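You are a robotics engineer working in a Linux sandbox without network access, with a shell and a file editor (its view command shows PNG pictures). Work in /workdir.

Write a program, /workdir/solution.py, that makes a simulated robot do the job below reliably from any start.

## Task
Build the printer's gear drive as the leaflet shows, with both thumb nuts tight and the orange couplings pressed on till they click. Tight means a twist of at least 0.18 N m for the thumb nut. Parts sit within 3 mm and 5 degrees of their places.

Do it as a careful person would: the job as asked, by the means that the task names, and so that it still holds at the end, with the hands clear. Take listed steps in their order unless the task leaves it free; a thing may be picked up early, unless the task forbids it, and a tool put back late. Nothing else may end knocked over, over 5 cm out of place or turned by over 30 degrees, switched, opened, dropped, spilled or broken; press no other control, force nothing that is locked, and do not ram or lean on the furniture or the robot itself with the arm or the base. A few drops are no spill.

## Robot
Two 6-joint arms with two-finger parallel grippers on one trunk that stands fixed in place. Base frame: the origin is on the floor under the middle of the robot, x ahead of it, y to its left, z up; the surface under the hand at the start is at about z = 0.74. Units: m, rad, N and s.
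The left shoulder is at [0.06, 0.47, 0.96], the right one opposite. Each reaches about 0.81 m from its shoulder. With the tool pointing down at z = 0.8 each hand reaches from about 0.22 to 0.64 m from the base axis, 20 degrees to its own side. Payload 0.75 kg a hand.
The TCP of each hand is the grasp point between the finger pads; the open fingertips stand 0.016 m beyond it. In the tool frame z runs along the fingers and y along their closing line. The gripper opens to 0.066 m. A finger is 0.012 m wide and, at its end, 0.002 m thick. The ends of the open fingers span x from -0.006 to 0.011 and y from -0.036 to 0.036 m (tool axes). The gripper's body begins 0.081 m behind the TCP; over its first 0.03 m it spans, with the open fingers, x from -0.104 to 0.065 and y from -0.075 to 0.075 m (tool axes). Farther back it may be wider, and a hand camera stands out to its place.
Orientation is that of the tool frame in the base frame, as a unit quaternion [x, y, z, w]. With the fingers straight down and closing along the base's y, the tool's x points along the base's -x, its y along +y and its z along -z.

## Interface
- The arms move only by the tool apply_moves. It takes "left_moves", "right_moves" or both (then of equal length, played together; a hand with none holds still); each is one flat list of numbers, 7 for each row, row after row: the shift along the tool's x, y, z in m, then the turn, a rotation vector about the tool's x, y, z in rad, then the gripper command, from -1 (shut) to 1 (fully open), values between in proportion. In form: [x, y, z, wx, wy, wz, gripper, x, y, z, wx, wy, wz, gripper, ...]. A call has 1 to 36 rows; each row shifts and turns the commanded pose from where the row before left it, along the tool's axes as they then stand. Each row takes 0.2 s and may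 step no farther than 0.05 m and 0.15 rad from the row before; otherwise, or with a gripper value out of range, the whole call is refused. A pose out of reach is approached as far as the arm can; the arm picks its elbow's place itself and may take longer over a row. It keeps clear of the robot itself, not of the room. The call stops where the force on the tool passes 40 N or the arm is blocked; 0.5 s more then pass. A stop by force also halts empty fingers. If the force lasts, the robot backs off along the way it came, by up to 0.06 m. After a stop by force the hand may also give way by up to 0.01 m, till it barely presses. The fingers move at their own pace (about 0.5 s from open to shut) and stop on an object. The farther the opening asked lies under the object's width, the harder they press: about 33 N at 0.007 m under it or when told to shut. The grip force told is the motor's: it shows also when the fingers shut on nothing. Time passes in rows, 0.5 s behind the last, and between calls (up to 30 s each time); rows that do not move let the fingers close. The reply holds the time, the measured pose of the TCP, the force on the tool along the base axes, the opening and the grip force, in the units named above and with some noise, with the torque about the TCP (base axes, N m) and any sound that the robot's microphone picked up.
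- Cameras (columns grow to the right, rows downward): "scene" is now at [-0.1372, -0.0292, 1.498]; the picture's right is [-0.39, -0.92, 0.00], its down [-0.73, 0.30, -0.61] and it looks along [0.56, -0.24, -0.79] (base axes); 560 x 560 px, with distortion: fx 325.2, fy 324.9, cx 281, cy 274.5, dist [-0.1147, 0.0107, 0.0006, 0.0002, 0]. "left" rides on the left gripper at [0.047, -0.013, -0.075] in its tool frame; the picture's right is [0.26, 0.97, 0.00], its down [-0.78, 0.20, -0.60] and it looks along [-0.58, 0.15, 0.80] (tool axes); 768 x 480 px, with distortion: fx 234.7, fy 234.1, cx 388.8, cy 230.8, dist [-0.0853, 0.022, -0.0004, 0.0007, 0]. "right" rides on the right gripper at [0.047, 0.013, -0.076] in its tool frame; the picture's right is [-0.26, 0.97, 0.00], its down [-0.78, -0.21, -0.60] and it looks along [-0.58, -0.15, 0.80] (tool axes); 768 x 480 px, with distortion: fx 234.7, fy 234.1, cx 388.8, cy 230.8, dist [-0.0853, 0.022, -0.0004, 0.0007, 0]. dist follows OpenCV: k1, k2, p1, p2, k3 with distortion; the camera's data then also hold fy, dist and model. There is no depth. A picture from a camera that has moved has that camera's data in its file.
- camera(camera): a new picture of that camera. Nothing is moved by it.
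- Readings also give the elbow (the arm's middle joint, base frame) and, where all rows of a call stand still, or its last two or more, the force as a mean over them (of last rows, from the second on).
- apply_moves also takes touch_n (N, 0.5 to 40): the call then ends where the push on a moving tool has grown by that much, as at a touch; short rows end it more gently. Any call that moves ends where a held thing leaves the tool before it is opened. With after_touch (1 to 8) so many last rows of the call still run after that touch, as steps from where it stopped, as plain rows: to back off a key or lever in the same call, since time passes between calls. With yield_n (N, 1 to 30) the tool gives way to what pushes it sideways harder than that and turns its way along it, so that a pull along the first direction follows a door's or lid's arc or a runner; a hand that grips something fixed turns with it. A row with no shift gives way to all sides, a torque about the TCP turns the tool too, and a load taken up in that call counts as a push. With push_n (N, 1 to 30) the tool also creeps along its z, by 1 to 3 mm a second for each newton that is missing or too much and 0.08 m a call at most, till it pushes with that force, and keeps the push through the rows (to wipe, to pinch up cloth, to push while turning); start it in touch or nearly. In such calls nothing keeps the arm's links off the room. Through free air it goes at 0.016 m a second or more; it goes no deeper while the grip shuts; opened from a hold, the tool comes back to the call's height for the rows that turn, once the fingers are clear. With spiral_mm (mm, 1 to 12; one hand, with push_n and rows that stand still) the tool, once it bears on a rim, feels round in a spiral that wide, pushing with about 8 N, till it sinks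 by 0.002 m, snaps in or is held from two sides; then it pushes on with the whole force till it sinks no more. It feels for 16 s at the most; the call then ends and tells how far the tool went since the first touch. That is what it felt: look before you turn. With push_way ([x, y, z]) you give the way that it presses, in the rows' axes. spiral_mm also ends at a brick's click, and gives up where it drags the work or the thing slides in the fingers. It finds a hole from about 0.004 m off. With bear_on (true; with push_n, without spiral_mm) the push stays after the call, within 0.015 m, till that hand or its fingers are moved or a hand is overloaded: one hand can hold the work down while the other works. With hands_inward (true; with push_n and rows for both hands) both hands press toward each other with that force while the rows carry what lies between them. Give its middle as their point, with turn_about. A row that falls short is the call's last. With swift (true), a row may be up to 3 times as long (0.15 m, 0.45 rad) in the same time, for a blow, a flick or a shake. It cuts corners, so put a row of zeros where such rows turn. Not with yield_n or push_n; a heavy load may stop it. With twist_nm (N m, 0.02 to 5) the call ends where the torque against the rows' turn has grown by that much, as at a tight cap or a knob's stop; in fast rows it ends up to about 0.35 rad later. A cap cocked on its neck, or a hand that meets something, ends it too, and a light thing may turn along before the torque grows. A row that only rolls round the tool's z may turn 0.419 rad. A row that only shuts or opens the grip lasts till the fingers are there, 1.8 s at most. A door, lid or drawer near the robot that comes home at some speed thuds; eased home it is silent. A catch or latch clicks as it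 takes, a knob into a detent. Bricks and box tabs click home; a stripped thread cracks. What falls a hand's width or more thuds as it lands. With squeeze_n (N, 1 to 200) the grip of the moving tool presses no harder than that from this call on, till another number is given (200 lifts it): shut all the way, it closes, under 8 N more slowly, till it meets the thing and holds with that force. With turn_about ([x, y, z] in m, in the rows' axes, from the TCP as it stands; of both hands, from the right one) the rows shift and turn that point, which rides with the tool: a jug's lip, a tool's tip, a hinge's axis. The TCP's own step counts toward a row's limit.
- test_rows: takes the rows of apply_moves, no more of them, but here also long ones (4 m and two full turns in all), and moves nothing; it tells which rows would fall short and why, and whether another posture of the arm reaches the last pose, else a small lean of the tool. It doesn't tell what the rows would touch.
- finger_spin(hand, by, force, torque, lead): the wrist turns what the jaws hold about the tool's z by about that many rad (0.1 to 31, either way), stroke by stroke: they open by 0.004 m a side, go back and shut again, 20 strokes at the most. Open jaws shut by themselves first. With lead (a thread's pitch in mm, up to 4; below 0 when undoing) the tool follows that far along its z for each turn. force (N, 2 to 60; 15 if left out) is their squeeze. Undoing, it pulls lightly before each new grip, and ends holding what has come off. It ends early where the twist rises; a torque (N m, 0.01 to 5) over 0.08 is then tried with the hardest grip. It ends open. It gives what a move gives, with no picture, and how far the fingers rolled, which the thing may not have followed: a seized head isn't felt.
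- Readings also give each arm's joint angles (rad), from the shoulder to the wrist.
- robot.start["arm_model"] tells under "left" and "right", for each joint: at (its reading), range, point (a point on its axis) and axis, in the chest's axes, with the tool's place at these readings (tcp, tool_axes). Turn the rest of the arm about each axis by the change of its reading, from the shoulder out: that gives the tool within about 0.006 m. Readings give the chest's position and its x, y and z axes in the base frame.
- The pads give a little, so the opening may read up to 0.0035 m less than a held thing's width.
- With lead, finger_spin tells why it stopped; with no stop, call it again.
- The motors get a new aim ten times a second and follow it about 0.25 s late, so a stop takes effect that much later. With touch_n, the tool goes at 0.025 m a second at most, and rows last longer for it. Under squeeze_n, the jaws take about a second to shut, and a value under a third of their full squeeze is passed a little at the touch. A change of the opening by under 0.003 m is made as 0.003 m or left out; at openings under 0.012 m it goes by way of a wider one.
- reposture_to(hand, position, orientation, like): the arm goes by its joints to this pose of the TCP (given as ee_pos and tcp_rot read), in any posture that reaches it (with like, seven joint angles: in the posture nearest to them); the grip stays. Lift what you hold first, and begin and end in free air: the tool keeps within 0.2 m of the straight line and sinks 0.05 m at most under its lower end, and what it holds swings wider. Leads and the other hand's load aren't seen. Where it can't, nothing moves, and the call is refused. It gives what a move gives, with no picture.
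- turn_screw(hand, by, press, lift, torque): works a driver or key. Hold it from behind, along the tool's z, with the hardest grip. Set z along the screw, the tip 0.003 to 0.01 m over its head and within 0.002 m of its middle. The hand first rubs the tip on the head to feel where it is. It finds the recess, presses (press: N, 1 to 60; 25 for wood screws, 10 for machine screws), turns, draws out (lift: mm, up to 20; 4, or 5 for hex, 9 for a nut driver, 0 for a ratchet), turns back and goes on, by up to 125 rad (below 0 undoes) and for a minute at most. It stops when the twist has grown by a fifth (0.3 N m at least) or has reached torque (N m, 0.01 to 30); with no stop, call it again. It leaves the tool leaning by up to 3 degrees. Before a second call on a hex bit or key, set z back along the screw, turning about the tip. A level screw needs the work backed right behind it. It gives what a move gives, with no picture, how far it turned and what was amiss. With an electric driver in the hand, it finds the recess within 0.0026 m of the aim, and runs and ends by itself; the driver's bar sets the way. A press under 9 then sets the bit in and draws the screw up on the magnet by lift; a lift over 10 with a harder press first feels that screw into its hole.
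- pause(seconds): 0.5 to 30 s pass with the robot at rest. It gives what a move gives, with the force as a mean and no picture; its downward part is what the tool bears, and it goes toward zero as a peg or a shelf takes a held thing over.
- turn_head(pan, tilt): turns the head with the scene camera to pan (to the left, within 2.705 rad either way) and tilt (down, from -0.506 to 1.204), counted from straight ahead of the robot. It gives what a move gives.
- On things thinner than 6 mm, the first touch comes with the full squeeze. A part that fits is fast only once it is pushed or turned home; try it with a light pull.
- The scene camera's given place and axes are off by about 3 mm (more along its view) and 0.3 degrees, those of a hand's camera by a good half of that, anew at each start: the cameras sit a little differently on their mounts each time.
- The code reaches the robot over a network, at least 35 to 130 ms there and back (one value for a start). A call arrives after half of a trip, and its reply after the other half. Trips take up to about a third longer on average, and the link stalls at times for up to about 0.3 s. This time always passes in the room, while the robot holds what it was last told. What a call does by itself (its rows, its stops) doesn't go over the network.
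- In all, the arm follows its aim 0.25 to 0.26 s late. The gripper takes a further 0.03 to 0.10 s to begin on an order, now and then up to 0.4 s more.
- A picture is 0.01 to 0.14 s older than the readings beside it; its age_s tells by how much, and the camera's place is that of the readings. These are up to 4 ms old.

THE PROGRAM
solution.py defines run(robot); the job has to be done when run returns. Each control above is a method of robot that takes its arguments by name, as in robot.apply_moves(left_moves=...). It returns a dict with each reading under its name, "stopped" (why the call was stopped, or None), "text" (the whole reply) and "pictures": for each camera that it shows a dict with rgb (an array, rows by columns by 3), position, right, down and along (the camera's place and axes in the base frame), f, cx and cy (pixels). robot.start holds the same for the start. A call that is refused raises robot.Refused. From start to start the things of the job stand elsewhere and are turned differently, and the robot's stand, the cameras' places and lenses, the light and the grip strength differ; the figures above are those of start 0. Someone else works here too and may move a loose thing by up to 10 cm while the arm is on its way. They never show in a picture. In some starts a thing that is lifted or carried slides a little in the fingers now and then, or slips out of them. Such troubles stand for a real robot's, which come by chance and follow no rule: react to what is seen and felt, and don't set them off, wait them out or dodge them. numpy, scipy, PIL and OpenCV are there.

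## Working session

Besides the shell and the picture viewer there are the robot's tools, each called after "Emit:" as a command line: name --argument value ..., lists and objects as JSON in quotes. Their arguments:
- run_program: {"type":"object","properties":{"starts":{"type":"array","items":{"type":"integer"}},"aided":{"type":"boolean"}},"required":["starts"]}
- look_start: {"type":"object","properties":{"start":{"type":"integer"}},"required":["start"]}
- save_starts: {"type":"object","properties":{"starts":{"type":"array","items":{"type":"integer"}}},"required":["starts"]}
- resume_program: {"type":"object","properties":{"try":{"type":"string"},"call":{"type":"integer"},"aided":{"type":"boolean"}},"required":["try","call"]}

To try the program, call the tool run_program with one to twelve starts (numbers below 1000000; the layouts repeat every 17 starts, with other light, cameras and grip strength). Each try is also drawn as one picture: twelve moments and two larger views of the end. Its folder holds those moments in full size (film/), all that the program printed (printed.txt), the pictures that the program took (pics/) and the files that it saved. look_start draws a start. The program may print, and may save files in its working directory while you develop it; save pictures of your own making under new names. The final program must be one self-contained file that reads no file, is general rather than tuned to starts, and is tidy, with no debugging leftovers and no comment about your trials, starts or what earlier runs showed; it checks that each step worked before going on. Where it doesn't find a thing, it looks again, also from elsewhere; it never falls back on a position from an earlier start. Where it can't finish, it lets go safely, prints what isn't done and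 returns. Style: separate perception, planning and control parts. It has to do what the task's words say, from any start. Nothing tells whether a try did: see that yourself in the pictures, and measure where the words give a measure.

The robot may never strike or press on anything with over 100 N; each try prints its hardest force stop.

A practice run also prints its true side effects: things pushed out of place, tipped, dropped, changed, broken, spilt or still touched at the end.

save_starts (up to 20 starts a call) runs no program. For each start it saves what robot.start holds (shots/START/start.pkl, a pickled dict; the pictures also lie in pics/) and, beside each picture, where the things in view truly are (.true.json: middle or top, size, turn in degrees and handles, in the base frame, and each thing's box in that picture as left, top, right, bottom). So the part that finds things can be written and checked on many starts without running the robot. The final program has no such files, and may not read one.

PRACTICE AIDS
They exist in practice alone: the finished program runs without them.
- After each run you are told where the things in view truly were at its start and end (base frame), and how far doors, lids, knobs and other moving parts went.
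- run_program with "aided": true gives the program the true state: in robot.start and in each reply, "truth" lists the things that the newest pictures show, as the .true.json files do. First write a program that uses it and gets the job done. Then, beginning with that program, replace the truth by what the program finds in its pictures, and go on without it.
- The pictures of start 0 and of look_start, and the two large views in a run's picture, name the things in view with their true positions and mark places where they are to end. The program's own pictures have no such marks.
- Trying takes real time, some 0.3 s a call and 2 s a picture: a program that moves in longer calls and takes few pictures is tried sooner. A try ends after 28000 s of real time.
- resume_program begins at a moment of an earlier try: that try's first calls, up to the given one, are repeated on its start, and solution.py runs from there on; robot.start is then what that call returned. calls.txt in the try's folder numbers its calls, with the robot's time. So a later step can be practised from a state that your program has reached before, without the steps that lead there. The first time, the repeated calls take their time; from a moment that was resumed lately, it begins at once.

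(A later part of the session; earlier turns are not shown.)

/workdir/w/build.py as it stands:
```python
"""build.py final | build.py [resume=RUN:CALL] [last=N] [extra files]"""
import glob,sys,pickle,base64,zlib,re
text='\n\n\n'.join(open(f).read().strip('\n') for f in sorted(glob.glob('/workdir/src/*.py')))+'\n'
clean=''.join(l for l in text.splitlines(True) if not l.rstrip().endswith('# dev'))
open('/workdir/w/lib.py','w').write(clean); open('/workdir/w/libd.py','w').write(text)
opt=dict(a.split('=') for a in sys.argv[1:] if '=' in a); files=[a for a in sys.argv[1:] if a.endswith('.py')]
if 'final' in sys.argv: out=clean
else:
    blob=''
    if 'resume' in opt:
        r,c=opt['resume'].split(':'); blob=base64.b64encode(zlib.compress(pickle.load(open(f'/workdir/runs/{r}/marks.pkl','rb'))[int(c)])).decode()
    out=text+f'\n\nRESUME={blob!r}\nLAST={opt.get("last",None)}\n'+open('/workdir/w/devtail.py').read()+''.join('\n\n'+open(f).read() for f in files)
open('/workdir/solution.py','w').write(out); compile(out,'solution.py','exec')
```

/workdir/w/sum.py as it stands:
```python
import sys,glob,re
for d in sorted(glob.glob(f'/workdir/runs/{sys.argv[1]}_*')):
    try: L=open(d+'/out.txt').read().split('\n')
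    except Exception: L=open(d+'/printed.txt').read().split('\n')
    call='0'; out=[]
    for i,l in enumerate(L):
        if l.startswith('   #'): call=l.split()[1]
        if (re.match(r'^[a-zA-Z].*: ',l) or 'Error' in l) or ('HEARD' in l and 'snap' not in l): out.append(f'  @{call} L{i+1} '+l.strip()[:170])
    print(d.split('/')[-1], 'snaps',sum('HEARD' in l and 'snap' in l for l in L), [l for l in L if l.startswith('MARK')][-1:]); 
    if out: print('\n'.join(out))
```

View /workdir/w/a.png

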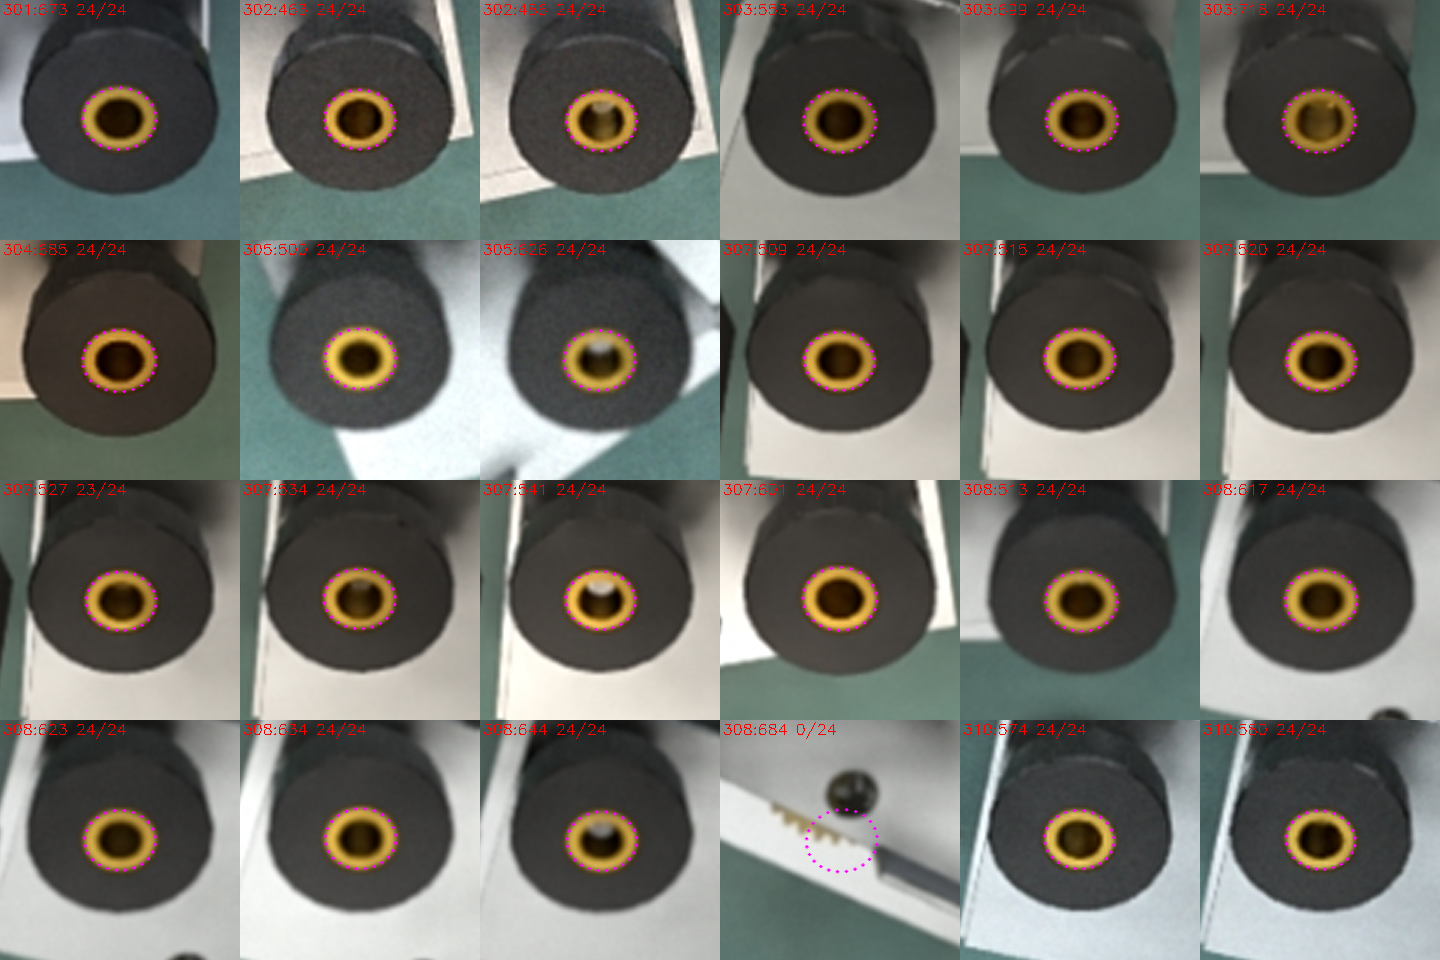

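```bash
cd /workdir; python3 w/build.py
```

```text
(no output)
```

Emit:
run_program --starts '[300,302,303,306,308,309,312,313,314,315,316,318]'

```text
start 300: the program ran to its end; ended at 1045 s after 885 calls; force stops 0; side effects: none; picture: runs/026_start300/film.png
truly, at the start (base frame, m): drive plate middle [0.5, -0.18, 0.778], turned -90.0 degrees; white double gear middle [0.32, 0.101, 0.753], turned -41.0 degrees; black drum gear middle [0.405, -0.616, 0.749], turned 59.0 degrees; yellow idler gear middle [0.452, -0.01, 0.749], turned 164.0 degrees; tall blue gear middle [0.394, -0.356, 0.753], turned 81.0 degrees; red double gear middle [0.499, -0.43, 0.753], turned -44.0 degrees; green fuser gear middle [0.604, -0.23, 0.749], turned -50.0 degrees; yellow idler gear middle [0.518, -0.348, 0.749], turned 77.0 degrees; gear cover middle [0.325, -0.112, 0.745], turned -77.0 degrees; brass spacer middle [0.477, 0.097, 0.755], turned -179.0 degrees; brass spacer middle [0.603, -0.363, 0.755], turned 20.0 degrees; thumb nut middle [0.474, 0.045, 0.747], turned -96.0 degrees; drive coupling middle [0.632, -0.075, 0.749], turned -59.0 degrees; thumb nut middle [0.528, -0.511, 0.747], turned 126.0 degrees; drive coupling middle [0.299, -0.41, 0.749], turned 85.0 degrees
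truly, at the end (base frame, m): drive plate middle [0.472, -0.249, 0.778], turned -97.0 degrees; white double gear middle [0.48, -0.179, 0.789], turned -77.0 degrees; black drum gear middle [0.464, -0.21, 0.794], turned 123.0 degrees; green fuser gear middle [0.453, -0.316, 0.794], turned -67.0 degrees; gear cover middle [0.472, -0.25, 0.809], turned -97.0 degrees; thumb nut middle [0.445, -0.36, 0.813], turned 169.0 degrees; drive coupling middle [0.453, -0.317, 0.816], turned -141.0 degrees; thumb nut middle [0.499, -0.139, 0.813], turned 102.0 degrees; drive coupling middle [0.464, -0.211, 0.816], turned 62.0 degrees; gear chart middle [0.714, -0.588, 0.816], turned -105.0 degrees

start 302: the program ran to its end; ended at 907 s after 701 calls; force stops 0; side effects: none; picture: runs/026_start302/film.png
truly, at the start (base frame, m): drive plate middle [0.499, -0.271, 0.778], turned 90.0 degrees; white double gear middle [0.299, 0.098, 0.753], turned -46.0 degrees; black drum gear middle [0.39, -0.59, 0.749], turned 161.0 degrees; yellow idler gear middle [0.411, 0.186, 0.749], turned -158.0 degrees; tall blue gear middle [0.38, -0.311, 0.753], turned -34.0 degrees; red double gear middle [0.276, -0.391, 0.753], turned 149.0 degrees; green fuser gear middle [0.377, -0.115, 0.749], turned 112.0 degrees; yellow idler gear middle [0.505, -0.479, 0.749], turned -144.0 degrees; gear cover middle [0.257, -0.197, 0.745], turned -85.0 degrees; brass spacer middle [0.348, 0.194, 0.755], turned -17.0 degrees; brass spacer middle [0.323, -0.318, 0.755], turned 53.0 degrees; thumb nut middle [0.375, -0.251, 0.747], turned 124.0 degrees; drive coupling middle [0.364, 0.035, 0.749], turned 178.0 degrees; thumb nut middle [0.471, -0.536, 0.747], turned -164.0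 degrees; drive coupling middle [0.474, -0.588, 0.749], turned -10.0 degrees
truly, at the end (base frame, m): drive plate middle [0.494, -0.272, 0.778], turned 90.0 degrees; white double gear middle [0.494, -0.342, 0.789], turned -58.0 degrees; yellow idler gear middle [0.473, -0.184, 0.794], turned 113.0 degrees; tall blue gear middle [0.492, -0.261, 0.789], turned -31.0 degrees; red double gear middle [0.479, -0.224, 0.789], turned 146.0 degrees; green fuser gear middle [0.505, -0.202, 0.794], turned 74.0 degrees; yellow idler gear middle [0.476, -0.284, 0.794], turned -94.0 degrees; gear cover middle [0.494, -0.271, 0.809], turned 90.0 degrees; thumb nut middle [0.507, -0.159, 0.813], turned 63.0 degrees; drive coupling middle [0.506, -0.309, 0.816], turned 117.0 degrees; thumb nut middle [0.481, -0.385, 0.813], turned -146.0 degrees; drive coupling middle [0.505, -0.203, 0.816], turned 8.0 degrees; leaflet middle [0.727, -0.2, 0.873], turned -88.0 degrees; gear chart middle [0.754, -0.617, 0.816], turned -102.0 degrees

start 303: the program ran to its end; ended at 1306 s after 1005 calls; force stops 0; side effects: none; picture: runs/026_start303/film.png
truly, at the start (base frame, m): drive plate middle [0.502, -0.209, 0.778], turned -95.0 degrees; white double gear middle [0.498, 0.17, 0.753], turned 35.0 degrees; black drum gear middle [0.461, -0.483, 0.749], turned -109.0 degrees; yellow idler gear middle [0.567, 0.035, 0.749], turned -171.0 degrees; tall blue gear middle [0.546, -0.43, 0.753], turned 108.0 degrees; red double gear middle [0.473, -0.394, 0.753], turned 145.0 degrees; green fuser gear middle [0.316, 0.133, 0.749], turned -174.0 degrees; yellow idler gear middle [0.607, -0.46, 0.749], turned -158.0 degrees; gear cover middle [0.364, -0.209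, 0.745], turned 83.0 degrees; brass spacer middle [0.496, 0.013, 0.755], turned -36.0 degrees; brass spacer middle [0.62, -0.167, 0.755], turned -83.0 degrees; thumb nut middle [0.405, 0.094, 0.747], turned -38.0 degrees; drive coupling middle [0.273, 0.059, 0.749], turned -70.0 degrees; thumb nut middle [0.584, -0.376, 0.747], turned 21.0 degrees; drive coupling middle [0.409, -0.569, 0.749], turned -55.0 degrees
truly, at the end (base frame, m): drive plate middle [0.471, -0.259, 0.778], turned -98.0 degrees; white double gear middle [0.481, -0.19, 0.789], turned -17.0 degrees; black drum gear middle [0.464, -0.221, 0.794], turned -71.0 degrees; green fuser gear middle [0.45, -0.326, 0.794], turned 137.0 degrees; gear cover middle [0.47, -0.26, 0.809], turned -98.0 degrees; brass spacer middle [0.5, -0.149, 0.789], turned -40.0 degrees; thumb nut middle [0.442, -0.369, 0.813], turned -134.0 degrees; drive coupling middle [0.45, -0.326, 0.816], turned -147.0 degrees; thumb nut middle [0.5, -0.149, 0.813], turned -29.0 degrees; drive coupling middle [0.464, -0.221, 0.816], turned -47.0 degrees

start 306: the program ran to its end; ended at 1048 s after 860 calls; force stops 0; side effects: none; picture: runs/026_start306/film.png
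truly, at the start (base frame, m): drive plate middle [0.464, -0.285, 0.778], turned -78.0 degrees; white double gear middle [0.297, 0.155, 0.753], turned -144.0 degrees; black drum gear middle [0.294, -0.563, 0.749], turned 157.0 degrees; yellow idler gear middle [0.449, 0.1, 0.749], turned 86.0 degrees; tall blue gear middle [0.392, -0.651, 0.753], turned 91.0 degrees; red double gear middle [0.586, -0.49, 0.753], turned 102.0 degrees; green fuser gear middle [0.501, -0.059, 0.749], turned -156.0 degrees; yellow idler gear middle [0.462, -0.459, 0.749], turned 85.0 degrees; gear cover middle [0.325, -0.264, 0.745], turned -87.0 degrees; brass spacer middle [0.49, 0.092, 0.755], turned 125.0 degrees; brass spacer middle [0.329, -0.068, 0.755], turned 129.0 degrees; thumb nut middle [0.339, 0.086, 0.747], turned -6.0 degrees; drive coupling middle [0.416, -0.111, 0.749], turned 46.0 degrees; thumb nut middle [0.244, -0.285, 0.747], turned 0.0 degrees; drive coupling middle [0.269, -0.625, 0.749], turned -152.0 degrees
truly, at the end (base frame, m): drive plate middle [0.462, -0.284, 0.778], turned -78.0 degrees; white double gear middle [0.447, -0.215, 0.789], turned -44.0 degrees; black drum gear middle [0.442, -0.25, 0.794], turned -113.0 degrees; green fuser gear middle [0.466, -0.353, 0.794], turned 170.0 degrees; gear cover middle [0.462, -0.284, 0.809], turned -78.0 degrees; brass spacer middle [0.451, -0.17, 0.789], turned 113.0 degrees; thumb nut middle [0.474, -0.397, 0.813], turned -93.0 degrees; drive coupling middle [0.442, -0.25, 0.815], turned -26.0 degrees; thumb nut middle [0.451, -0.17, 0.813], turned 176.0 degrees; drive coupling middle [0.466, -0.353, 0.816], turned -103.0 degrees; gear chart middle [0.746, -0.611, 0.816], turned -97.0 degrees; leaflet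 middle [0.735, -0.213, 0.873], turned -91.0 degrees

start 308: the program ran to its end; ended at 978 s after 791 calls; force stops 0; side effects: none; picture: runs/026_start308/film.png
truly, at the start (base frame, m): drive plate middle [0.504, -0.17, 0.778], turned 76.0 degrees; white double gear middle [0.503, 0.038, 0.753], turned 4.0 degrees; black drum gear middle [0.492, -0.401, 0.749], turned -3.0 degrees; yellow idler gear middle [0.484, 0.146, 0.749], turned 104.0 degrees; tall blue gear middle [0.279, -0.16, 0.753], turned 130.0 degrees; red double gear middle [0.606, -0.37, 0.753], turned -100.0 degrees; green fuser gear middle [0.348, 0.021, 0.749], turned -155.0 degrees; yellow idler gear middle [0.466, -0.483, 0.749], turned 59.0 degrees; gear cover middle [0.367, -0.171, 0.745], turned -95.0 degrees; brass spacer middle [0.432, 0.105, 0.755], turned -48.0 degrees; brass spacer middle [0.415, -0.405, 0.755], turned -71.0 degrees; thumb nut middle [0.665, 0.093, 0.747], turned 150.0 degrees; drive coupling middle [0.412, 0.011, 0.749], turned -171.0 degrees; thumb nut middle [0.413, -0.508, 0.747], turned -85.0 degrees; drive coupling middle [0.339, -0.351, 0.749], turned 26.0 degrees
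truly, at the end (base frame, m): drive plate middle [0.48, -0.282, 0.778], turned 76.0 degrees; white double gear middle [0.464, -0.35, 0.789], turned -35.0 degrees; black drum gear middle [0.484, -0.321, 0.794], turned 23.0 degrees; yellow idler gear middle [0.481, -0.191, 0.794], turned 14.0 degrees; tall blue gear middle [0.481, -0.271, 0.789], turned 98.0 degrees; red double gear middle [0.477, -0.232, 0.789], turned -71.0 degrees; yellow idler gear middle [0.46, -0.29, 0.794], turned 100.0 degrees; gear cover middle [0.481, -0.281, 0.809], turned 76.0 degrees; brass spacer middle [0.519, -0.175, 0.789], turned -97.0 degrees; brass spacer middle [0.441, -0.388, 0.789], turned -106.0 degrees; thumb nut middle [0.441, -0.389, 0.813], turned 25.0 degrees; drive coupling middle [0.507, -0.217, 0.815], turned 122.0 degrees; thumb nut middle [0.519, -0.175, 0.813], turned -118.0 degrees; drive coupling middle [0.484, -0.321, 0.816], turned -10.0 degrees

start 309: the program ran to its end; ended at 1339 s after 1059 calls; force stops 0; side effects: none; picture: runs/026_start309/film.png
truly, at the start (base frame, m): drive plate middle [0.523, -0.155, 0.778], turned 99.0 degrees; white double gear middle [0.414, 0.072, 0.753], turned 63.0 degrees; black drum gear middle [0.291, -0.49, 0.749], turned -45.0 degrees; yellow idler gear middle [0.296, 0.14, 0.749], turned 4.0 degrees; tall blue gear middle [0.594, -0.426, 0.753], turned 151.0 degrees; red double gear middle [0.528, -0.353, 0.753], turned -31.0 degrees; green fuser gear middle [0.41, 0.284, 0.749], turned -50.0 degrees; yellow idler gear middle [0.634, -0.366, 0.749], turned 7.0 degrees; gear cover middle [0.311, -0.09, 0.745], turned -95.0 degrees; brass spacer middle [0.335, 0.07, 0.755], turned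 -12.0 degrees; brass spacer middle [0.621, -0.249, 0.755], turned 162.0 degrees; thumb nut middle [0.57, 0.225, 0.747], turned 161.0 degrees; drive coupling middle [0.286, 0.227, 0.749], turned 74.0 degrees; thumb nut middle [0.452, -0.514, 0.747], turned 15.0 degrees; drive coupling middle [0.506, -0.478, 0.749], turned -52.0 degrees
truly, at the end (base frame, m): drive plate middle [0.463, -0.217, 0.778], turned 106.0 degrees; white double gear middle [0.483, -0.284, 0.789], turned 78.0 degrees; yellow idler gear middle [0.418, -0.139, 0.794], turned -34.0 degrees; red double gear middle [0.435, -0.176, 0.789], turned -9.0 degrees; yellow idler gear middle [0.449, -0.233, 0.794], turned 48.0 degrees; gear cover middle [0.463, -0.217, 0.809], turned 106.0 degrees; brass spacer middle [0.482, -0.329, 0.789], turned 129.0 degrees; thumb nut middle [0.482, -0.329, 0.813], turned 65.0 degrees; drive coupling middle [0.454, -0.147, 0.815], turned 126.0 degrees; thumb nut middle [0.443, -0.105, 0.813], turned 15.0 degrees; drive coupling middle [0.485, -0.249, 0.815], turned -44.0 degrees; gear chart middle [0.746, -0.529, 0.816], turned -85.0 degrees

start 312: the program ran to its end; ended at 1055 s after 873 calls; force stops 0; side effects: none; picture: runs/026_start312/film.png
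truly, at the start (base frame, m): drive plate middle [0.515, -0.285, 0.778], turned 96.0 degrees; white double gear middle [0.419, 0.18, 0.753], turned -140.0 degrees; black drum gear middle [0.391, -0.344, 0.749], turned -46.0 degrees; yellow idler gear middle [0.384, 0.264, 0.749], turned 138.0 degrees; tall blue gear middle [0.466, -0.011, 0.753], turned 73.0 degrees; red double gear middle [0.36, -0.522, 0.753], turned -53.0 degrees; green fuser gear middle [0.342, 0.054, 0.749], turned -165.0 degrees; yellow idler gear middle [0.407, -0.045, 0.749], turned 38.0 degrees; gear cover middle [0.277, -0.12, 0.745], turned -94.0 degrees; brass spacer middle [0.504, 0.028, 0.755], turned 166.0 degrees; brass spacer middle [0.396, -0.267, 0.755], turned 92.0 degrees; thumb nut middle [0.546, -0.114, 0.747], turned -167.0 degrees; drive coupling middle [0.522, 0.213, 0.749], turned 129.0 degrees; thumb nut middle [0.269, -0.319, 0.747], turned 76.0 degrees; drive coupling middle [0.264, -0.387, 0.749], turned 14.0 degrees; leaflet middle [0.724, -0.096, 0.873], turned -88.0 degrees
truly, at the end (base frame, m): drive plate middle [0.511, -0.287, 0.778], turned 97.0 degrees; white double gear middle [0.519, -0.357, 0.789], turned -143.0 degrees; yellow idler gear middle [0.481, -0.202, 0.794], turned 62.0 degrees; red double gear middle [0.491, -0.242, 0.789], turned -16.0 degrees; yellow idler gear middle [0.495, -0.301, 0.794], turned 42.0 degrees; gear cover middle [0.512, -0.287, 0.809], turned 96.0 degrees; brass spacer middle [0.511, -0.174, 0.789], turned 147.0 degrees; brass spacer middle [0.511, -0.401, 0.789], turned 74.0 degrees; thumb nut middle [0.511, -0.401, 0.813], turned -170.0 degrees; drive coupling middle [0.514, -0.217, 0.817], turned 51.0 degrees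; thumb nut middle [0.511, -0.173, 0.813], turned 21.0 degrees; drive coupling middle [0.528, -0.323, 0.816], turned 8.0 degrees; gear chart middle [0.738, -0.51, 0.816], turned -94.0 degrees

start 313: the program ran to its end; ended at 1049 s after 845 calls; force stops 0; side effects: none; picture: runs/026_start313/film.png
truly, at the start (base frame, m): drive plate middle [0.527, -0.161, 0.778], turned 92.0 degrees; white double gear middle [0.456, 0.149, 0.753], turned 173.0 degrees; black drum gear middle [0.593, -0.453, 0.749], turned 55.0 degrees; yellow idler gear middle [0.42, 0.061, 0.749], turned 160.0 degrees; tall blue gear middle [0.37, -0.294, 0.753], turned -74.0 degrees; red double gear middle [0.496, -0.405, 0.753], turned -16.0 degrees; green fuser gear middle [0.531, 0.016, 0.749], turned 69.0 degrees; yellow idler gear middle [0.297, -0.301, 0.749], turned -26.0 degrees; gear cover middle [0.318, -0.022, 0.745], turned -76.0 degrees; brass spacer middle [0.293, 0.262, 0.755], turned -174.0 degrees; brass spacer middle [0.381, -0.243, 0.755], turned -44.0 degrees; thumb nut middle [0.503, 0.248, 0.747], turned -70.0 degrees; drive coupling middle [0.327, 0.222, 0.749], turned -86.0 degrees; thumb nut middle [0.618, -0.157, 0.747], turned -110.0 degrees; drive coupling middle [0.49, -0.539, 0.749], turned -177.0 degrees
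truly, at the end (base frame, m): drive plate middle [0.465, -0.224, 0.778], turned 97.0 degrees; white double gear middle [0.474, -0.294, 0.789], turned 175.0 degrees; yellow idler gear middle [0.433, -0.14, 0.794], turned 105.0 degrees; red double gear middle [0.444, -0.179, 0.789], turned 4.0 degrees; yellow idler gear middle [0.449, -0.239, 0.794], turned -4.0 degrees; gear cover middle [0.465, -0.224, 0.809], turned 97.0 degrees; brass spacer middle [0.464, -0.11, 0.789], turned -169.0 degrees; brass spacer middle [0.466, -0.338, 0.789], turned -47.0 degrees; thumb nut middle [0.464, -0.11, 0.813], turned -180.0 degrees; drive coupling middle [0.467, -0.154, 0.816], turned -146.0 degrees; thumb nut middle [0.466, -0.338, 0.813], turned -74.0 degrees; drive coupling middle [0.482, -0.26, 0.816], turned -160.0 degrees; gear chart middle [0.776, -0.488, 0.816], turned -116.0 degrees

start 314: the program ran to its end; ended at 983 s after 780 calls; force stops 0; side effects: none; picture: runs/026_start314/film.png
truly, at the start (base frame, m): drive plate middle [0.494, -0.223, 0.778], turned -100.0 degrees; white double gear middle [0.554, 0.116, 0.753], turned 89.0 degrees; black drum gear middle [0.634, -0.44, 0.749], turned -3.0 degrees; yellow idler gear middle [0.526, 0.187, 0.749], turned -47.0 degrees; tall blue gear middle [0.547, -0.47, 0.753], turned 124.0 degrees; red double gear middle [0.592, -0.587, 0.753], turned -46.0 degrees; green fuser gear middle [0.417, 0.03, 0.749], turned 152.0 degrees; yellow idler gear middle [0.56, -0.403, 0.749], turned -88.0 degrees; gear cover middle [0.328, -0.148, 0.745], turned -93.0 degrees; brass spacer middle [0.493, -0.033, 0.755], turned 151.0 degrees; brass spacer middle [0.43, -0.425, 0.755], turned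 64.0 degrees; thumb nut middle [0.311, 0.087, 0.747], turned -99.0 degrees; drive coupling middle [0.405, 0.1, 0.749], turned 11.0 degrees; thumb nut middle [0.468, -0.525, 0.747], turned -145.0 degrees; drive coupling middle [0.505, -0.622, 0.749], turned 0.0 degrees
truly, at the end (base frame, m): drive plate middle [0.467, -0.241, 0.778], turned -103.0 degrees; white double gear middle [0.482, -0.172, 0.789], turned 30.0 degrees; black drum gear middle [0.463, -0.201, 0.794], turned 21.0 degrees; green fuser gear middle [0.441, -0.305, 0.794], turned 125.0 degrees; gear cover middle [0.466, -0.241, 0.809], turned -103.0 degrees; brass spacer middle [0.43, -0.348, 0.789], turned 142.0 degrees; brass spacer middle [0.504, -0.133, 0.789], turned 101.0 degrees; thumb nut middle [0.429, -0.348, 0.813], turned 154.0 degrees; drive coupling middle [0.441, -0.306, 0.815], turned -77.0 degrees; thumb nut middle [0.504, -0.133, 0.813], turned -173.0 degrees; drive coupling middle [0.463, -0.202, 0.816], turned 9.0 degrees; gear chart middle [0.768, -0.576, 0.816], turned -101.0 degrees

start 315: the program ran to its end; ended at 1256 s after 991 calls; force stops 0; side effects: none; picture: runs/026_start315/film.png
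truly, at the start (base frame, m): drive plate middle [0.414, -0.101, 0.778], turned -87.0 degrees; white double gear middle [0.314, 0.209, 0.753], turned 132.0 degrees; black drum gear middle [0.275, -0.465, 0.749], turned 0.0 degrees; yellow idler gear middle [0.514, 0.045, 0.749], turned 37.0 degrees; tall blue gear middle [0.507, -0.093, 0.753], turned 157.0 degrees; red double gear middle [0.259, -0.331, 0.753], turned 3.0 degrees; green fuser gear middle [0.411, 0.118, 0.749], turned 75.0 degrees; yellow idler gear middle [0.431, -0.343, 0.749], turned -157.0 degrees; gear cover middle [0.243, -0.146, 0.745], turned -83.0 degrees; brass spacer middle [0.326, 0.044, 0.755], turned 119.0 degrees; brass spacer middle [0.313, -0.393, 0.755], turned -162.0 degrees; drive coupling middle [0.329, 0.306, 0.749], turned 107.0 degrees; thumb nut middle [0.376, -0.296, 0.747], turned 180.0 degrees; drive coupling middle [0.41, -0.448, 0.749], turned 93.0 degrees; leaflet middle [0.679, -0.084, 0.873], turned -89.0 degrees
truly, at the end (base frame, m): drive plate middle [0.372, -0.13, 0.778], turned -93.0 degrees; white double gear middle [0.376, -0.059, 0.789], turned -169.0 degrees; black drum gear middle [0.362, -0.092, 0.794], turned 45.0 degrees; yellow idler gear middle [0.388, -0.218, 0.794], turned -53.0 degrees; red double gear middle [0.385, -0.177, 0.789], turned 13.0 degrees; green fuser gear middle [0.358, -0.198, 0.794], turned 121.0 degrees; yellow idler gear middle [0.391, -0.118, 0.794], turned -130.0 degrees; gear cover middle [0.372, -0.13, 0.809], turned -93.0 degrees; brass spacer middle [0.353, -0.242, 0.789], turned -143.0 degrees; thumb nut middle [0.353, -0.242, 0.813], turned 41.0 degrees; drive coupling middle [0.358, -0.198, 0.816], turned 130.0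 degrees; thumb nut middle [0.391, -0.018, 0.813], turned -120.0 degrees; drive coupling middle [0.362, -0.092, 0.815], turned 85.0 degrees; gear chart middle [0.662, -0.497, 0.816], turned -97.0 degrees

start 316: the program ran to its end; ended at 1032 s after 887 calls; force stops 0; side effects: none; picture: runs/026_start316/film.png
truly, at the start (base frame, m): drive plate middle [0.557, -0.222, 0.778], turned -101.0 degrees; white double gear middle [0.481, 0.014, 0.753], turned 159.0 degrees; black drum gear middle [0.453, -0.443, 0.749], turned -44.0 degrees; yellow idler gear middle [0.333, 0.128, 0.749], turned 70.0 degrees; tall blue gear middle [0.314, -0.562, 0.753], turned 71.0 degrees; red double gear middle [0.575, -0.49, 0.753], turned 88.0 degrees; green fuser gear middle [0.337, -0.031, 0.749], turned 132.0 degrees; yellow idler gear middle [0.597, -0.585, 0.749], turned 142.0 degrees; gear cover middle [0.375, -0.222, 0.745], turned 96.0 degrees; brass spacer middle [0.508, -0.054, 0.755], turned 166.0 degrees; brass spacer middle [0.387, -0.555, 0.755], turned -71.0 degrees; thumb nut middle [0.425, 0.085, 0.747], turned 86.0 degrees; drive coupling middle [0.543, -0.009, 0.749], turned 176.0 degrees; thumb nut middle [0.322, -0.393, 0.747], turned -138.0 degrees; drive coupling middle [0.287, -0.48, 0.749], turned -146.0 degrees
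truly, at the end (base frame, m): drive plate middle [0.499, -0.335, 0.778], turned -117.0 degrees; white double gear middle [0.531, -0.272, 0.789], turned 105.0 degrees; black drum gear middle [0.506, -0.296, 0.794], turned -25.0 degrees; green fuser gear middle [0.458, -0.391, 0.794], turned 86.0 degrees; gear cover middle [0.499, -0.335, 0.809], turned -118.0 degrees; brass spacer middle [0.563, -0.241, 0.789], turned -41.0 degrees; thumb nut middle [0.436, -0.429, 0.813], turned -34.0 degrees; drive coupling middle [0.458, -0.391, 0.816], turned 104.0 degrees; thumb nut middle [0.563, -0.24, 0.813], turned 153.0 degrees; drive coupling middle [0.506, -0.296, 0.815], turned -171.0 degrees; gear chart middle [0.756, -0.571, 0.816], turned -102.0 degrees

start 318: the program ran to its end; ended at 1078 s after 889 calls; force stops 0; side effects: none; picture: runs/026_start318/film.png
truly, at the start (base frame, m): drive plate middle [0.496, -0.106, 0.778], turned -92.0 degrees; white double gear middle [0.61, 0.16, 0.753], turned 120.0 degrees; black drum gear middle [0.545, -0.352, 0.749], turned -138.0 degrees; yellow idler gear middle [0.348, 0.218, 0.749], turned -104.0 degrees; tall blue gear middle [0.622, -0.305, 0.753], turned 8.0 degrees; red double gear middle [0.456, -0.289, 0.753], turned 103.0 degrees; green fuser gear middle [0.362, 0.114, 0.749], turned -15.0 degrees; yellow idler gear middle [0.444, -0.454, 0.749], turned 77.0 degrees; gear cover middle [0.34, -0.119, 0.745], turned -82.0 degrees; brass spacer middle [0.494, 0.07, 0.755], turned -50.0 degrees; brass spacer middle [0.428, -0.352, 0.755], turned -54.0 degrees; thumb nut middle [0.596, 0.037, 0.747], turned -158.0 degrees; drive coupling middle [0.434, 0.122, 0.749], turned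 10.0 degrees; thumb nut middle [0.412, -0.553, 0.747], turned 169.0 degrees; drive coupling middle [0.337, -0.37, 0.749], turned -157.0 degrees; leaflet middle [0.77, -0.152, 0.873], turned -86.0 degrees
truly, at the end (base frame, m): drive plate middle [0.469, -0.236, 0.778], turned -103.0 degrees; white double gear middle [0.485, -0.168, 0.789], turned 81.0 degrees; black drum gear middle [0.466, -0.198, 0.794], turned -116.0 degrees; green fuser gear middle [0.442, -0.301, 0.794], turned -69.0 degrees; gear cover middle [0.469, -0.237, 0.809], turned -103.0 degrees; brass spacer middle [0.43, -0.344, 0.789], turned -88.0 degrees; brass spacer middle [0.508, -0.13, 0.789], turned -33.0 degrees; thumb nut middle [0.43, -0.343, 0.813], turned 92.0 degrees; drive coupling middle [0.442, -0.301, 0.816], turned -75.0 degrees; thumb nut middle [0.508, -0.129, 0.813], turned 144.0 degrees; drive coupling middle [0.466, -0.197, 0.816], turned 170.0 degrees; gear chart middle [0.718, -0.588, 0.816], turned -117.0 degrees
```

```bash
cd /workdir; python3 w/sum.py 026; cat runs/026_start312/printed.txt; ls runs/026_start312
```

```text
026_start300 snaps 2 ['MARK 885']
  @72 L42 bringing the plate within reach: the yellow gear is not where it was seen
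026_start302 snaps 2 ['MARK 701']
026_start303 snaps 2 ['MARK 1005']
  @267 L183 HEARD 268 thud
  @267 L184 white gear: the left arm stopped in row 6 (left hand): the held thing left the tool; the commanded pose is now the measured one
  @345 L241 middle yellow gear: the yellow gear has slid in the fingers
  @727 L523 left thumb nut: the nut came off its stud
026_start306 snaps 2 ['MARK 860']
  @364 L253 green gear: the green gear has slid in the fingers
  @449 L307 black gear: the black gear is not where it was seen
026_start308 snaps 2 ['MARK 791']
026_start309 snaps 2 ['MARK 1059']
  @143 L88 spacer at the pinion's end: the brass spacer has slid in the fingers
  @217 L135 spacer at the pinion's end: the brass spacer has slid in the fingers
026_start312 snaps 2 ['MARK 873']
  @235 L164 white gear: the white gear is not where it was seen
026_start313 snaps 2 ['MARK 845']
026_start314 snaps 2 ['MARK 780']
026_start315 snaps 2 ['MARK 991']
  @97 L68 spacer at the pinion's end: the brass spacer has slid in the fingers
  @386 L274 outer yellow gear: the yellow gear has slid in the fingers
  @558 L392 cover: the right arm stopped in row 1 (right hand): the held thing left the tool; the commanded pose is now the measured one
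026_start316 snaps 2 ['MARK 887']
  @120 L66 bringing the plate within reach: the plate is not where it was
026_start318 snaps 2 ['MARK 889']
  @71 L42 bringing the plate within reach: the red gear is not where it was seen
calls.txt
film
film.png
marks.pkl
out.txt
pics
printed.txt
solution.py
```

```bash
cd /workdir; sed -n 470,620p runs/026_start303/out.txt | cut -c1-170
```

```text
   # 659
   devnut 24 24 [-2.1  -0.55  0.  ] [-0.18 -0.05 20.79]
   stroke 0.66 [-1.13 -0.84  0.92] [-1.9 -1.3 -0.5] 0.04 24.8 False
   regrip [ 1.09  0.26 -0.33]
   regrip [-0.82 -0.92 -0.36]
   # 665
   devnut 24 24 [-2.12 -0.64  0.  ] [-0.71 -0.06 21.03]
   stroke 0.02 [-1.02 -2.88 -0.02] [-4.4 -3.3 -0.2] -0.16 24.1 True
   # 671
   bush 24 24 [-3.32 -0.54  0.  ]
   regrip [-0.98  1.98 -3.99]
   regrip [-2.39 -0.61 -4.08]
   # 674
   devnut 24 24 [-0.    0.05 -0.  ] [ 4.49  0.33 23.78]
   nip -2.89 0.2 24.8 [7.1 5.  0. ]
   nip -2.86 0.24 24.8 [16.7 11.8  2.7]
   nip -2.83 0.24 24.8 [12.4  9.1  2.8]
   nip -2.79 0.24 24.8 [7.2 3.1 7.2]
   nip -2.76 0.25 24.8 [12.8  8.4 11.3]
   nip -2.73 0.28 24.8 [ 2.3  1.1 12. ]
   nip -2.7 0.3 24.8 [11.9  7.2 12.1]
   nip -2.66 0.32 24.8 [11.4  6.6 12.6]
   nip -2.63 0.3 24.8 [-2.4 -2.8  8.7]
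   nip -2.59 0.3 24.8 [10.6  7.2 12.6]
   nip -2.55 0.25 24.8 [11.3  7.7 10.7]
   nip -2.52 0.26 24.8 [ 5.9  3.7 10.2]
   nip -2.48 0.25 24.8 [4.2 2.3 9.4]
   nip -2.44 0.2 24.8 [12.4  8.4 11.2]
   nip -2.4 0.17 24.5 [ 5.8  3.7 10.5]
   nip -2.37 0.16 24.5 [ 6.6  5.2 10.6]
   regrip [ 9.06  1.87 -5.68]
   regrip [-0.75 -0.39 -5.15]
   # 700
   devnut 24 24 [-3.67  0.64 -0.  ] [-1.73 -2.59 26.06]
   stroke 0.01 [0.01 0.24 0.12] [7.4 6.4 1.4] -0.31 24.1 True
   # 706
   bush 24 24 [-5.76  0.19 -0.  ]
   regrip [-4.92  1.14 -8.83]
   regrip [-2.76 -0.88 -7.86]
   # 709
   devnut 24 24 [ 0.1   0.06 -0.  ] [ 4.72  0.14 28.19]
   nip -2.88 0.04 24.1 [-0.1  1.1  0.1]
   nip -2.85 0.14 24.1 [12.7  9.3 -0.6]
   nip -2.82 0.19 24.1 [12.7  8.8  0.8]
   nip -2.8 0.28 24.5 [-5.  -4.   0.3]
   nip -2.76 0.2 24.5 [0.5 1.1 2. ]
   nip -2.72 0.22 24.5 [5.6 4.7 6.2]
   nip -2.68 0.14 24.5 [-2.5 -2.5  9.9]
   nip -2.65 0.15 24.8 [3.4 1.6 9.7]
   regrip [ 4.61  1.87 -9.92]
   regrip [-0.49 -0.72 -8.42]
   # 727
   devnut 24 24 [-2.64  0.58 -0.  ] [-0.6  -1.01 29.12]
left thumb nut: the nut came off its stud
TROUBLE 926.9
   # 735
   # 737
   # 739
   # 741
   # 743
   # 746
   # 748
   # 750
   # 752
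   # 754
   # 756
   # 758
   # 760
   # 762
   # 764
   # 766
   plate 168 180 [-3.39 -0.35  0.29  2.07  2.04 15.63]
   plate 121 152 [ 0.12  0.25  0.12  0.8   1.31 -0.66]
   search thumb nut [ 684. -352.] 0.43
layout [ 472.42 -256.75] -98.14 cover None 4 parts, least weight 0.0 mat [ 0.24 -0.78  0.74  0.42]
left thumb nut 990.1
   # 768
   plate 216 242 [-0.41  0.42 -0.06 -1.65 -2.7   1.6 ]
   at [ 0.95  0.79  1.23 10.03 -0.53  1.78] [-0.2  1.  -7.8]
   shut 24.1
   stroke 1.99 [0.09 0.07 1.71] [-4.3 -2.5  0.2] -0.3 24.1 True
   # 782
   bush 24 24 [-0.14 -0.59  0.  ]
   regrip [-5.77 -3.45 -3.13]
   regrip [-1.2  -1.35 -3.04]
   # 785
   devnut 24 24 [-0.04  0.11 -0.  ] [ 5.03  0.11 23.58]
   nip -2.89 0.2 24.5 [-4.1 -3.8 -0.7]
   nip -2.85 0.18 24.5 [-11.8  -9.7   1.8]
   nip -2.82 0.24 24.5 [ 0.  -1.3  7.8]
   nip -2.79 0.26 24.1 [-7.6 -7.6 11.6]
   nip -2.76 0.34 24.1 [-10.   -8.6  11. ]
   nip -2.73 0.37 24.1 [-0.9 -2.4 11.9]
   nip -2.7 0.43 24.5 [-9.9 -8.7 11.2]
   # 801
   plate 254 276 [ 0.42 -0.25 -0.04 -6.07 -1.09  3.79]
MARK 801
right thumb nut 1031.4
 pick left thumb nut [404.96  93.74] -47.27 0.0 72.13 955.7
   # 804
   locate 1 52 64 24 24 0.88 0.48 [ 0.39 -1.17] [-0.67  0.28] [ 0.1  -0.18 -0.13]
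   at [-0.49 -0.15  0.46 -0.06 -0.02 -1.62] [ 11.1 -12.7  -5.3]
   shut 24.5
   # 813
   bare 112 112 0
   put [351.97   9.69] [-0.38  2.15 -1.19] [-4.   5.8  4. ] 24.5
 pick right thumb nut [350.5    7.68] 58.31 0.0 38.01 1035.8
   # 826
   locate 1 60 64 24 24 0.83 0.76 [3.09 6.6 ] [-0.96 -0.72] [-0.04 -0.12 -0.09]
   at [-0.19 -0.12  0.51  3.66 -0.05  0.96] [ 8.7 17.4 -5.8]
   shut 24.1
   # 832
   held [ 1.04  1.01 18.6 ] 31 32 [ 1.4  -0.16 18.78] 24 24 [ 1.39  0.01 18.78]
   # 836
   hold 24 24 [ 0.03 -0.03  0.  ] 24.1
   plate 91 91 [-0.33 -0.39 -0.02  0.52 -0.01 -1.29]
      lo [ 0.27 -0.77  5.56] 0.4 [2.7 0.4 3.8]
      lo [ 0.33 -0.37  2.39] 0.0 [0.8 1.2 4.6]
      lo [0.4  0.21 0.47] 0.58 [2.4 0.2 6. ]
      lo [0.45 0.48 0.41] 3.02 [-3.5 -0.8 11. ]
      lo [0.   0.79 0.06] 5.17 [ 0.2  0.1 17.1]
      lo [-0.15  1.41 -0.15] 7.46 [-0.8 -1.5 19.9]
   feel [-0.15  1.41 -0.15] [-0.8 -1.5 19.9]
      lo [-0.27  1.68  6.23] 0.95 [0.7 0.  4.1]
      lo [-0.54  0.77  4.56] 1.78 [2.7 0.  4.4]
      lo [0.22 0.46 1.8 ] 1.52 [2.5 1.2 3.8]
      lo [ 0.63 -0.31 -0.1 ] 2.12 [0.1 0.  5.7]
      lo [-0.09  0.05 -2.76] 1.95 [-3.7 -0.3  7.9]
      lo [-0.1   0.15 -2.85] 4.1 [-3.4  0.  13.1]
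      lo [-0.13  0.33 -2.84] 6.26 [-3.2  0.  18.2]
      lo [-0.03  0.33 -2.93] 8.33 [-5.  -1.5 19.7]
   engage [-0.03  0.33 -2.93] [-5.  -1.5 19.7]
   stroke 5.74 [0.41 1.06 4.79] [-5.3 -1.1 23.2] 0.07 24.1 False
   regrip [-1.98  0.89  2.79]
   regrip [-0.29  1.17  2.61]
   # 861
   devnut 24 24 [-0.72 -0.61 -0.  ] [ 3.29  0.8  17.85]
   stroke 4.88 [-0.07 -0.83  5.68] [-2.2 -2.1 -0.1] 0.16 24.5 False
   regrip [ 1.17 -1.02  1.63]
   regrip [ 0.66 -0.16  1.53]
   # 867
   devnut 24 24 [-1.93 -0.72 -0.  ] [ 0.83  0.2  19.2 ]
   stroke 4.03 [-0.72 -0.54  4.57] [ 0.8 -0.5 -0.2] -0.02 24.8 False
   regrip [-0.28  0.28  0.66]
   regrip [-0.28  0.28  0.66]
   # 872
   devnut 24 24 [-2.02 -0.79 -0.  ] [ 0.25 -0.1  19.93]
   stroke 3.17 [-0.55 -0.33  3.29] [4.3 2.5 2.9] 0.01 24.8 False
   regrip [-0.9   0.24  0.56]
   regrip [-0.9   0.24  0.56]
   # 877
```

```bash
cd /workdir; sed -n 368,460p runs/026_start315/out.txt | cut -c1-170; echo ------; sed -n 45,90p runs/026_start316/out.txt | cut -c1-170
```

```text
      lo [0.49 0.25 5.08] 0.0 [1.1 2.9 5.5]
      lo [0.17 0.57 2.99] 0.4 [1.8 3.3 3.9]
      lo [-0.05 -1.21  0.1 ] 0.01 [0.4 1.1 3.8]
      lo [-0.08 -0.38 -2.05] 0.37 [-0.4  0.6  5. ]
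      lo [-0.15 -0.1  -4.72] 0.19 [0.5 2.  4. ]
      lo [-0.12 -0.29 -7.03] 0.39 [1.2 1.8 4.5]
   engage [-0.12 -0.29 -7.03] [1.2 1.8 4.5]
   down -13.75 [ -0.24  -0.27 -13.85] [0.6 2.2 4.8]
   down -19.5 [  0.41  -0.6  -19.39] [-1.3  0.1  4.4]
   down -25.25 [  0.17  -0.76 -26.42] [-4.4 -4.5  3. ]
   down -31.0 [  0.33  -0.47 -31.3 ] [-4.2 -3.7  5.6]
   # 546
   plate 209 212 [-0.21 -0.08 -0.04 -1.3   1.7   0.23]
MARK 546
cover 641.5
 take cover right [ 244. -144.] CoverGrip(turn=0, edge=1, lean=np.float64(0.0)) 641.5
   # 548
   cover 142 150 [ 0.05  1.08  0.   -0.   -0.01  9.06]
   # 550
   cover 118 125 [-0.06  0.18  0.   -0.   -0.01 -0.03]
   at [0.53 0.37 0.08 1.38 2.72 1.6 ] [ 3.1  6.5 -4.2]
   shut 1.5
   # 558
   cover 36 38 [ 0.03 -0.92 -0.48 -0.14 -0.81 -2.23]
cover: the right arm stopped in row 1 (right hand): the held thing left the tool; the commanded pose is now the measured one
TROUBLE 657.6
   put [ 271.77 -144.8 ] [ 0.33  0.02 -0.66] [1.8 3.  4.8] 0.0
   # 577
   # 579
   # 581
   # 583
   # 585
   # 588
   # 590
   # 592
   # 594
   # 596
   # 598
   # 600
   # 602
   # 604
   # 606
   # 608
   plate 297 299 [ 1.19  0.87 -0.37  8.06  2.43 -4.77]
   plate 266 268 [-0.11  0.45 -0.18  0.38 -0.39 -1.05]
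layout [ 377.27 -129.16] -93.33 cover (array([ 256., -144.]), np.float64(-84.0)) 4 parts, least weight 0.14 mat [ 0.16 -0.68  0.6   0.48]
cover 723.7
 take cover right [ 256. -144.] CoverGrip(turn=0, edge=1, lean=np.float64(0.0)) 723.7
   # 610
   cover 143 144 [-1.58  1.17  0.   -0.   -0.01 -7.2 ]
   # 612
   cover 113 125 [-0.25 -0.32  0.   -0.   -0.01 -0.6 ]
   at [-0.04 -0.41  0.16  0.55  3.95 -2.31] [0.4 1.5 3.7]
   shut 1.5
   # 619
   cover 36 38 [ 0.3  -0.37 -0.18 -0.19 -1.51  2.1 ]
   put [ 297.22 -290.66] [-0.02 -0.17 -0.42] [-3.6 -3.4  4.3] 1.5
 take cover right [ 269.81 -289.86] CoverGrip(turn=3.141592653589793, edge=0, lean=0.0) 746.5
   # 633
   cover 151 155 [-0.5  -1.36  0.   -0.    0.01  1.29]
   # 635
   cover 140 141 [ 0.36 -0.    0.   -0.    0.01 -0.23]
   at [-0.12  0.11  0.75  0.16  1.61  0.76] [0.2 1.  3.1]
   shut 55.8
   # 642
   cover 136 141 [ 1.07 -0.25  0.01 -0.27  1.67 -0.32]
   # 645
   cover 133 141 [-0.07 -0.05 -0.35 -0.17  2.71 -0.89]
   plate 45 46 [-0.29 -0.54  0.17 -0.07  0.19  0.19]
   # 647
   cover 133 141 [ 0.05  0.02  0.24  0.45 -1.27  1.01]
   devplate 48 51 [ 0.3   0.44 -0.11  0.21 -0.39  0.42]
   over [ 1.42  1.42 19.66  0.01  1.55 -5.39]
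   over [ 0.08 -0.02 18.13  1.65  4.18 -0.5 ]
   lower 6.0 [ 0.23  0.5  10.47  2.7  -1.86  2.32] [ 2.3  0.7 11.9]
   lower 6.0 [ 2.39 -0.15  4.69 -9.23 -9.15  2.62] [-9.1 -9.8  0.1]
   lower 0.0 [ 0.55  0.58  2.26 -3.18 -6.06 -0.25] [-2.3 -3.   8.1]
   loaded [ 0.53  0.64  2.03  0.13 -1.96 -0.27] [ 1.8  0.3 14. ]
   rubbed [ 0.42  0.52  1.85 -4.07  2.64  0.5 ] [-2.8 -3.9 11.1]
   rubbed [ 0.45  0.51  1.74 -2.58  1.22 -1.34] [-2.  -4.2  9.2]
   rubbed [ 0.36  0.58  1.45 -6.24  3.51 -0.93] [-3.2 -6.2  8.3]
   rubbed [ 0.33  0.26  1.45 -2.67 -1.53 -4.04] [-0.2 -1.5  9.7]
   # 662
   plate 207 209 [ 0.05  0.3  -0.35  0.29  0.99 -0.58]
   cover 139 157 [-0.16  0.31  1.49 -5.35 -4.07  2.7 ]
   at [-0.12  0.54  0.12 -6.41 -1.08  1.97] [2.  1.6 4.1]
   shut 55.8
   loaded [-0.02  0.21 -0.39  0.61  0.62 -0.25] [-3.9 -3.  10. ]
   rubbed [ 0.48 -0.32 -0.56 -5.64  3.69  4.55] [ 4.2  5.2 10.5]
   rubbed [-0.17 -0.53 -0.7  -0.69  6.25  6.11] [-2.5 -3.   7.8]
   rubbed [ 0.5  -0.64 -0.97 -1.38  2.8   6.24] [-4.  -5.6  8.1]
   rubbed [ 1.07 -0.62 -1.07 -0.83 -0.36  6.12] [-0.4 -1.5  8.7]
   # 677
------
   # 83
   held [ 3.43  0.45 27.41] 43 56 [ 2.59 -0.29 27.36] 20 21 [ 2.2  -0.23 27.36]
   # 86
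   bare 234 234 0
   put [ 442.28 -510.04] [-0.84  1.2  -0.72] [ 3.2 -1.   4.1] 11.8
   # 98
   plate 215 216 [ 0.53  0.57 -0.17 -0.03 -0.51 -1.22]
   at [-2.32 -1.4  -3.92 -4.27  4.91 -0.82] [ 7.4  2.7 -4.7]
   shut 33.8
   drag [ -0.52  -8.18  -0.82 -12.98  14.13   0.74] [18.4 10.8 -1.2] [ 1.05 -8.47 11.6 ]
   drag [ 3.81 -8.32  0.16 -7.21 -0.16  0.99] [21.4 13.3  0.2] [  4.61 -17.62  11.46]
   drag [  4.62  -8.7   -0.37  -3.06  -8.95 -14.84] [20.7 14.9  0.4] [  8.36 -26.28  10.86]
   drag [  2.69  -4.97  -0.24   2.25  -0.59 -27.39] [18.1 14.4 -0.8] [  9.81 -31.19  10.46]
   drag [ 0.43 -2.69  0.01 -6.02  0.14 -5.99] [16.3 13.2  0.3] [  8.77 -32.89  10.26]
   drag [ 0.9   4.23 -0.41 -3.19  1.54  2.  ] [18.2 13.4 -0.3] [  8.87 -29.25   9.68]
   drag [-1.06  2.44 -0.18  1.81  0.95  6.62] [16.7 12.9 -0.6] [  7.4  -26.61   9.42]
   drag [-0.77  1.67 -0.24  2.91 -1.55 10.99] [19.7 12.   0.7] [  5.89 -23.83   9.02]
   drag [ -0.71   0.93  -0.16  -1.15  -0.15 -17.04] [19.2 10.  -0.2] [  4.63 -22.63   8.68]
   drag [ -0.67   2.65  -0.57   6.52   5.05 -26.46] [17.5  8.  -0.5] [  3.64 -18.39   8.16]
   # 120
   plate 100 275 [123.26 -14.16 -46.33  24.26 428.1  -51.98]
bringing the plate within reach: the plate is not where it was
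TROUBLE 149.0
   # 123
   # 125
   # 127
   # 129
   # 131
   # 134
   # 136
   # 138
   # 140
   # 142
   # 144
   # 146
   # 148
   # 150
   # 152
   # 154
   plate 317 317 [-0.57  2.39  0.12  4.57 -0.06 -0.68]
   plate 262 272 [ 0.07  0.37  0.12 -1.51 -0.87 -0.87]
layout [ 514.73 -320.66] -114.09 cover (array([ 376., -224.]), np.float64(96.0)) 13 parts, least weight 0.49 mat [ 0.24 -0.78  0.71  0.42]
bringing the plate within reach 198.4
 slide [-10. -20.] []
   # 156
   plate 210 212 [ 0.49  0.22  0.04  0.43 -0.75 -0.05]
```

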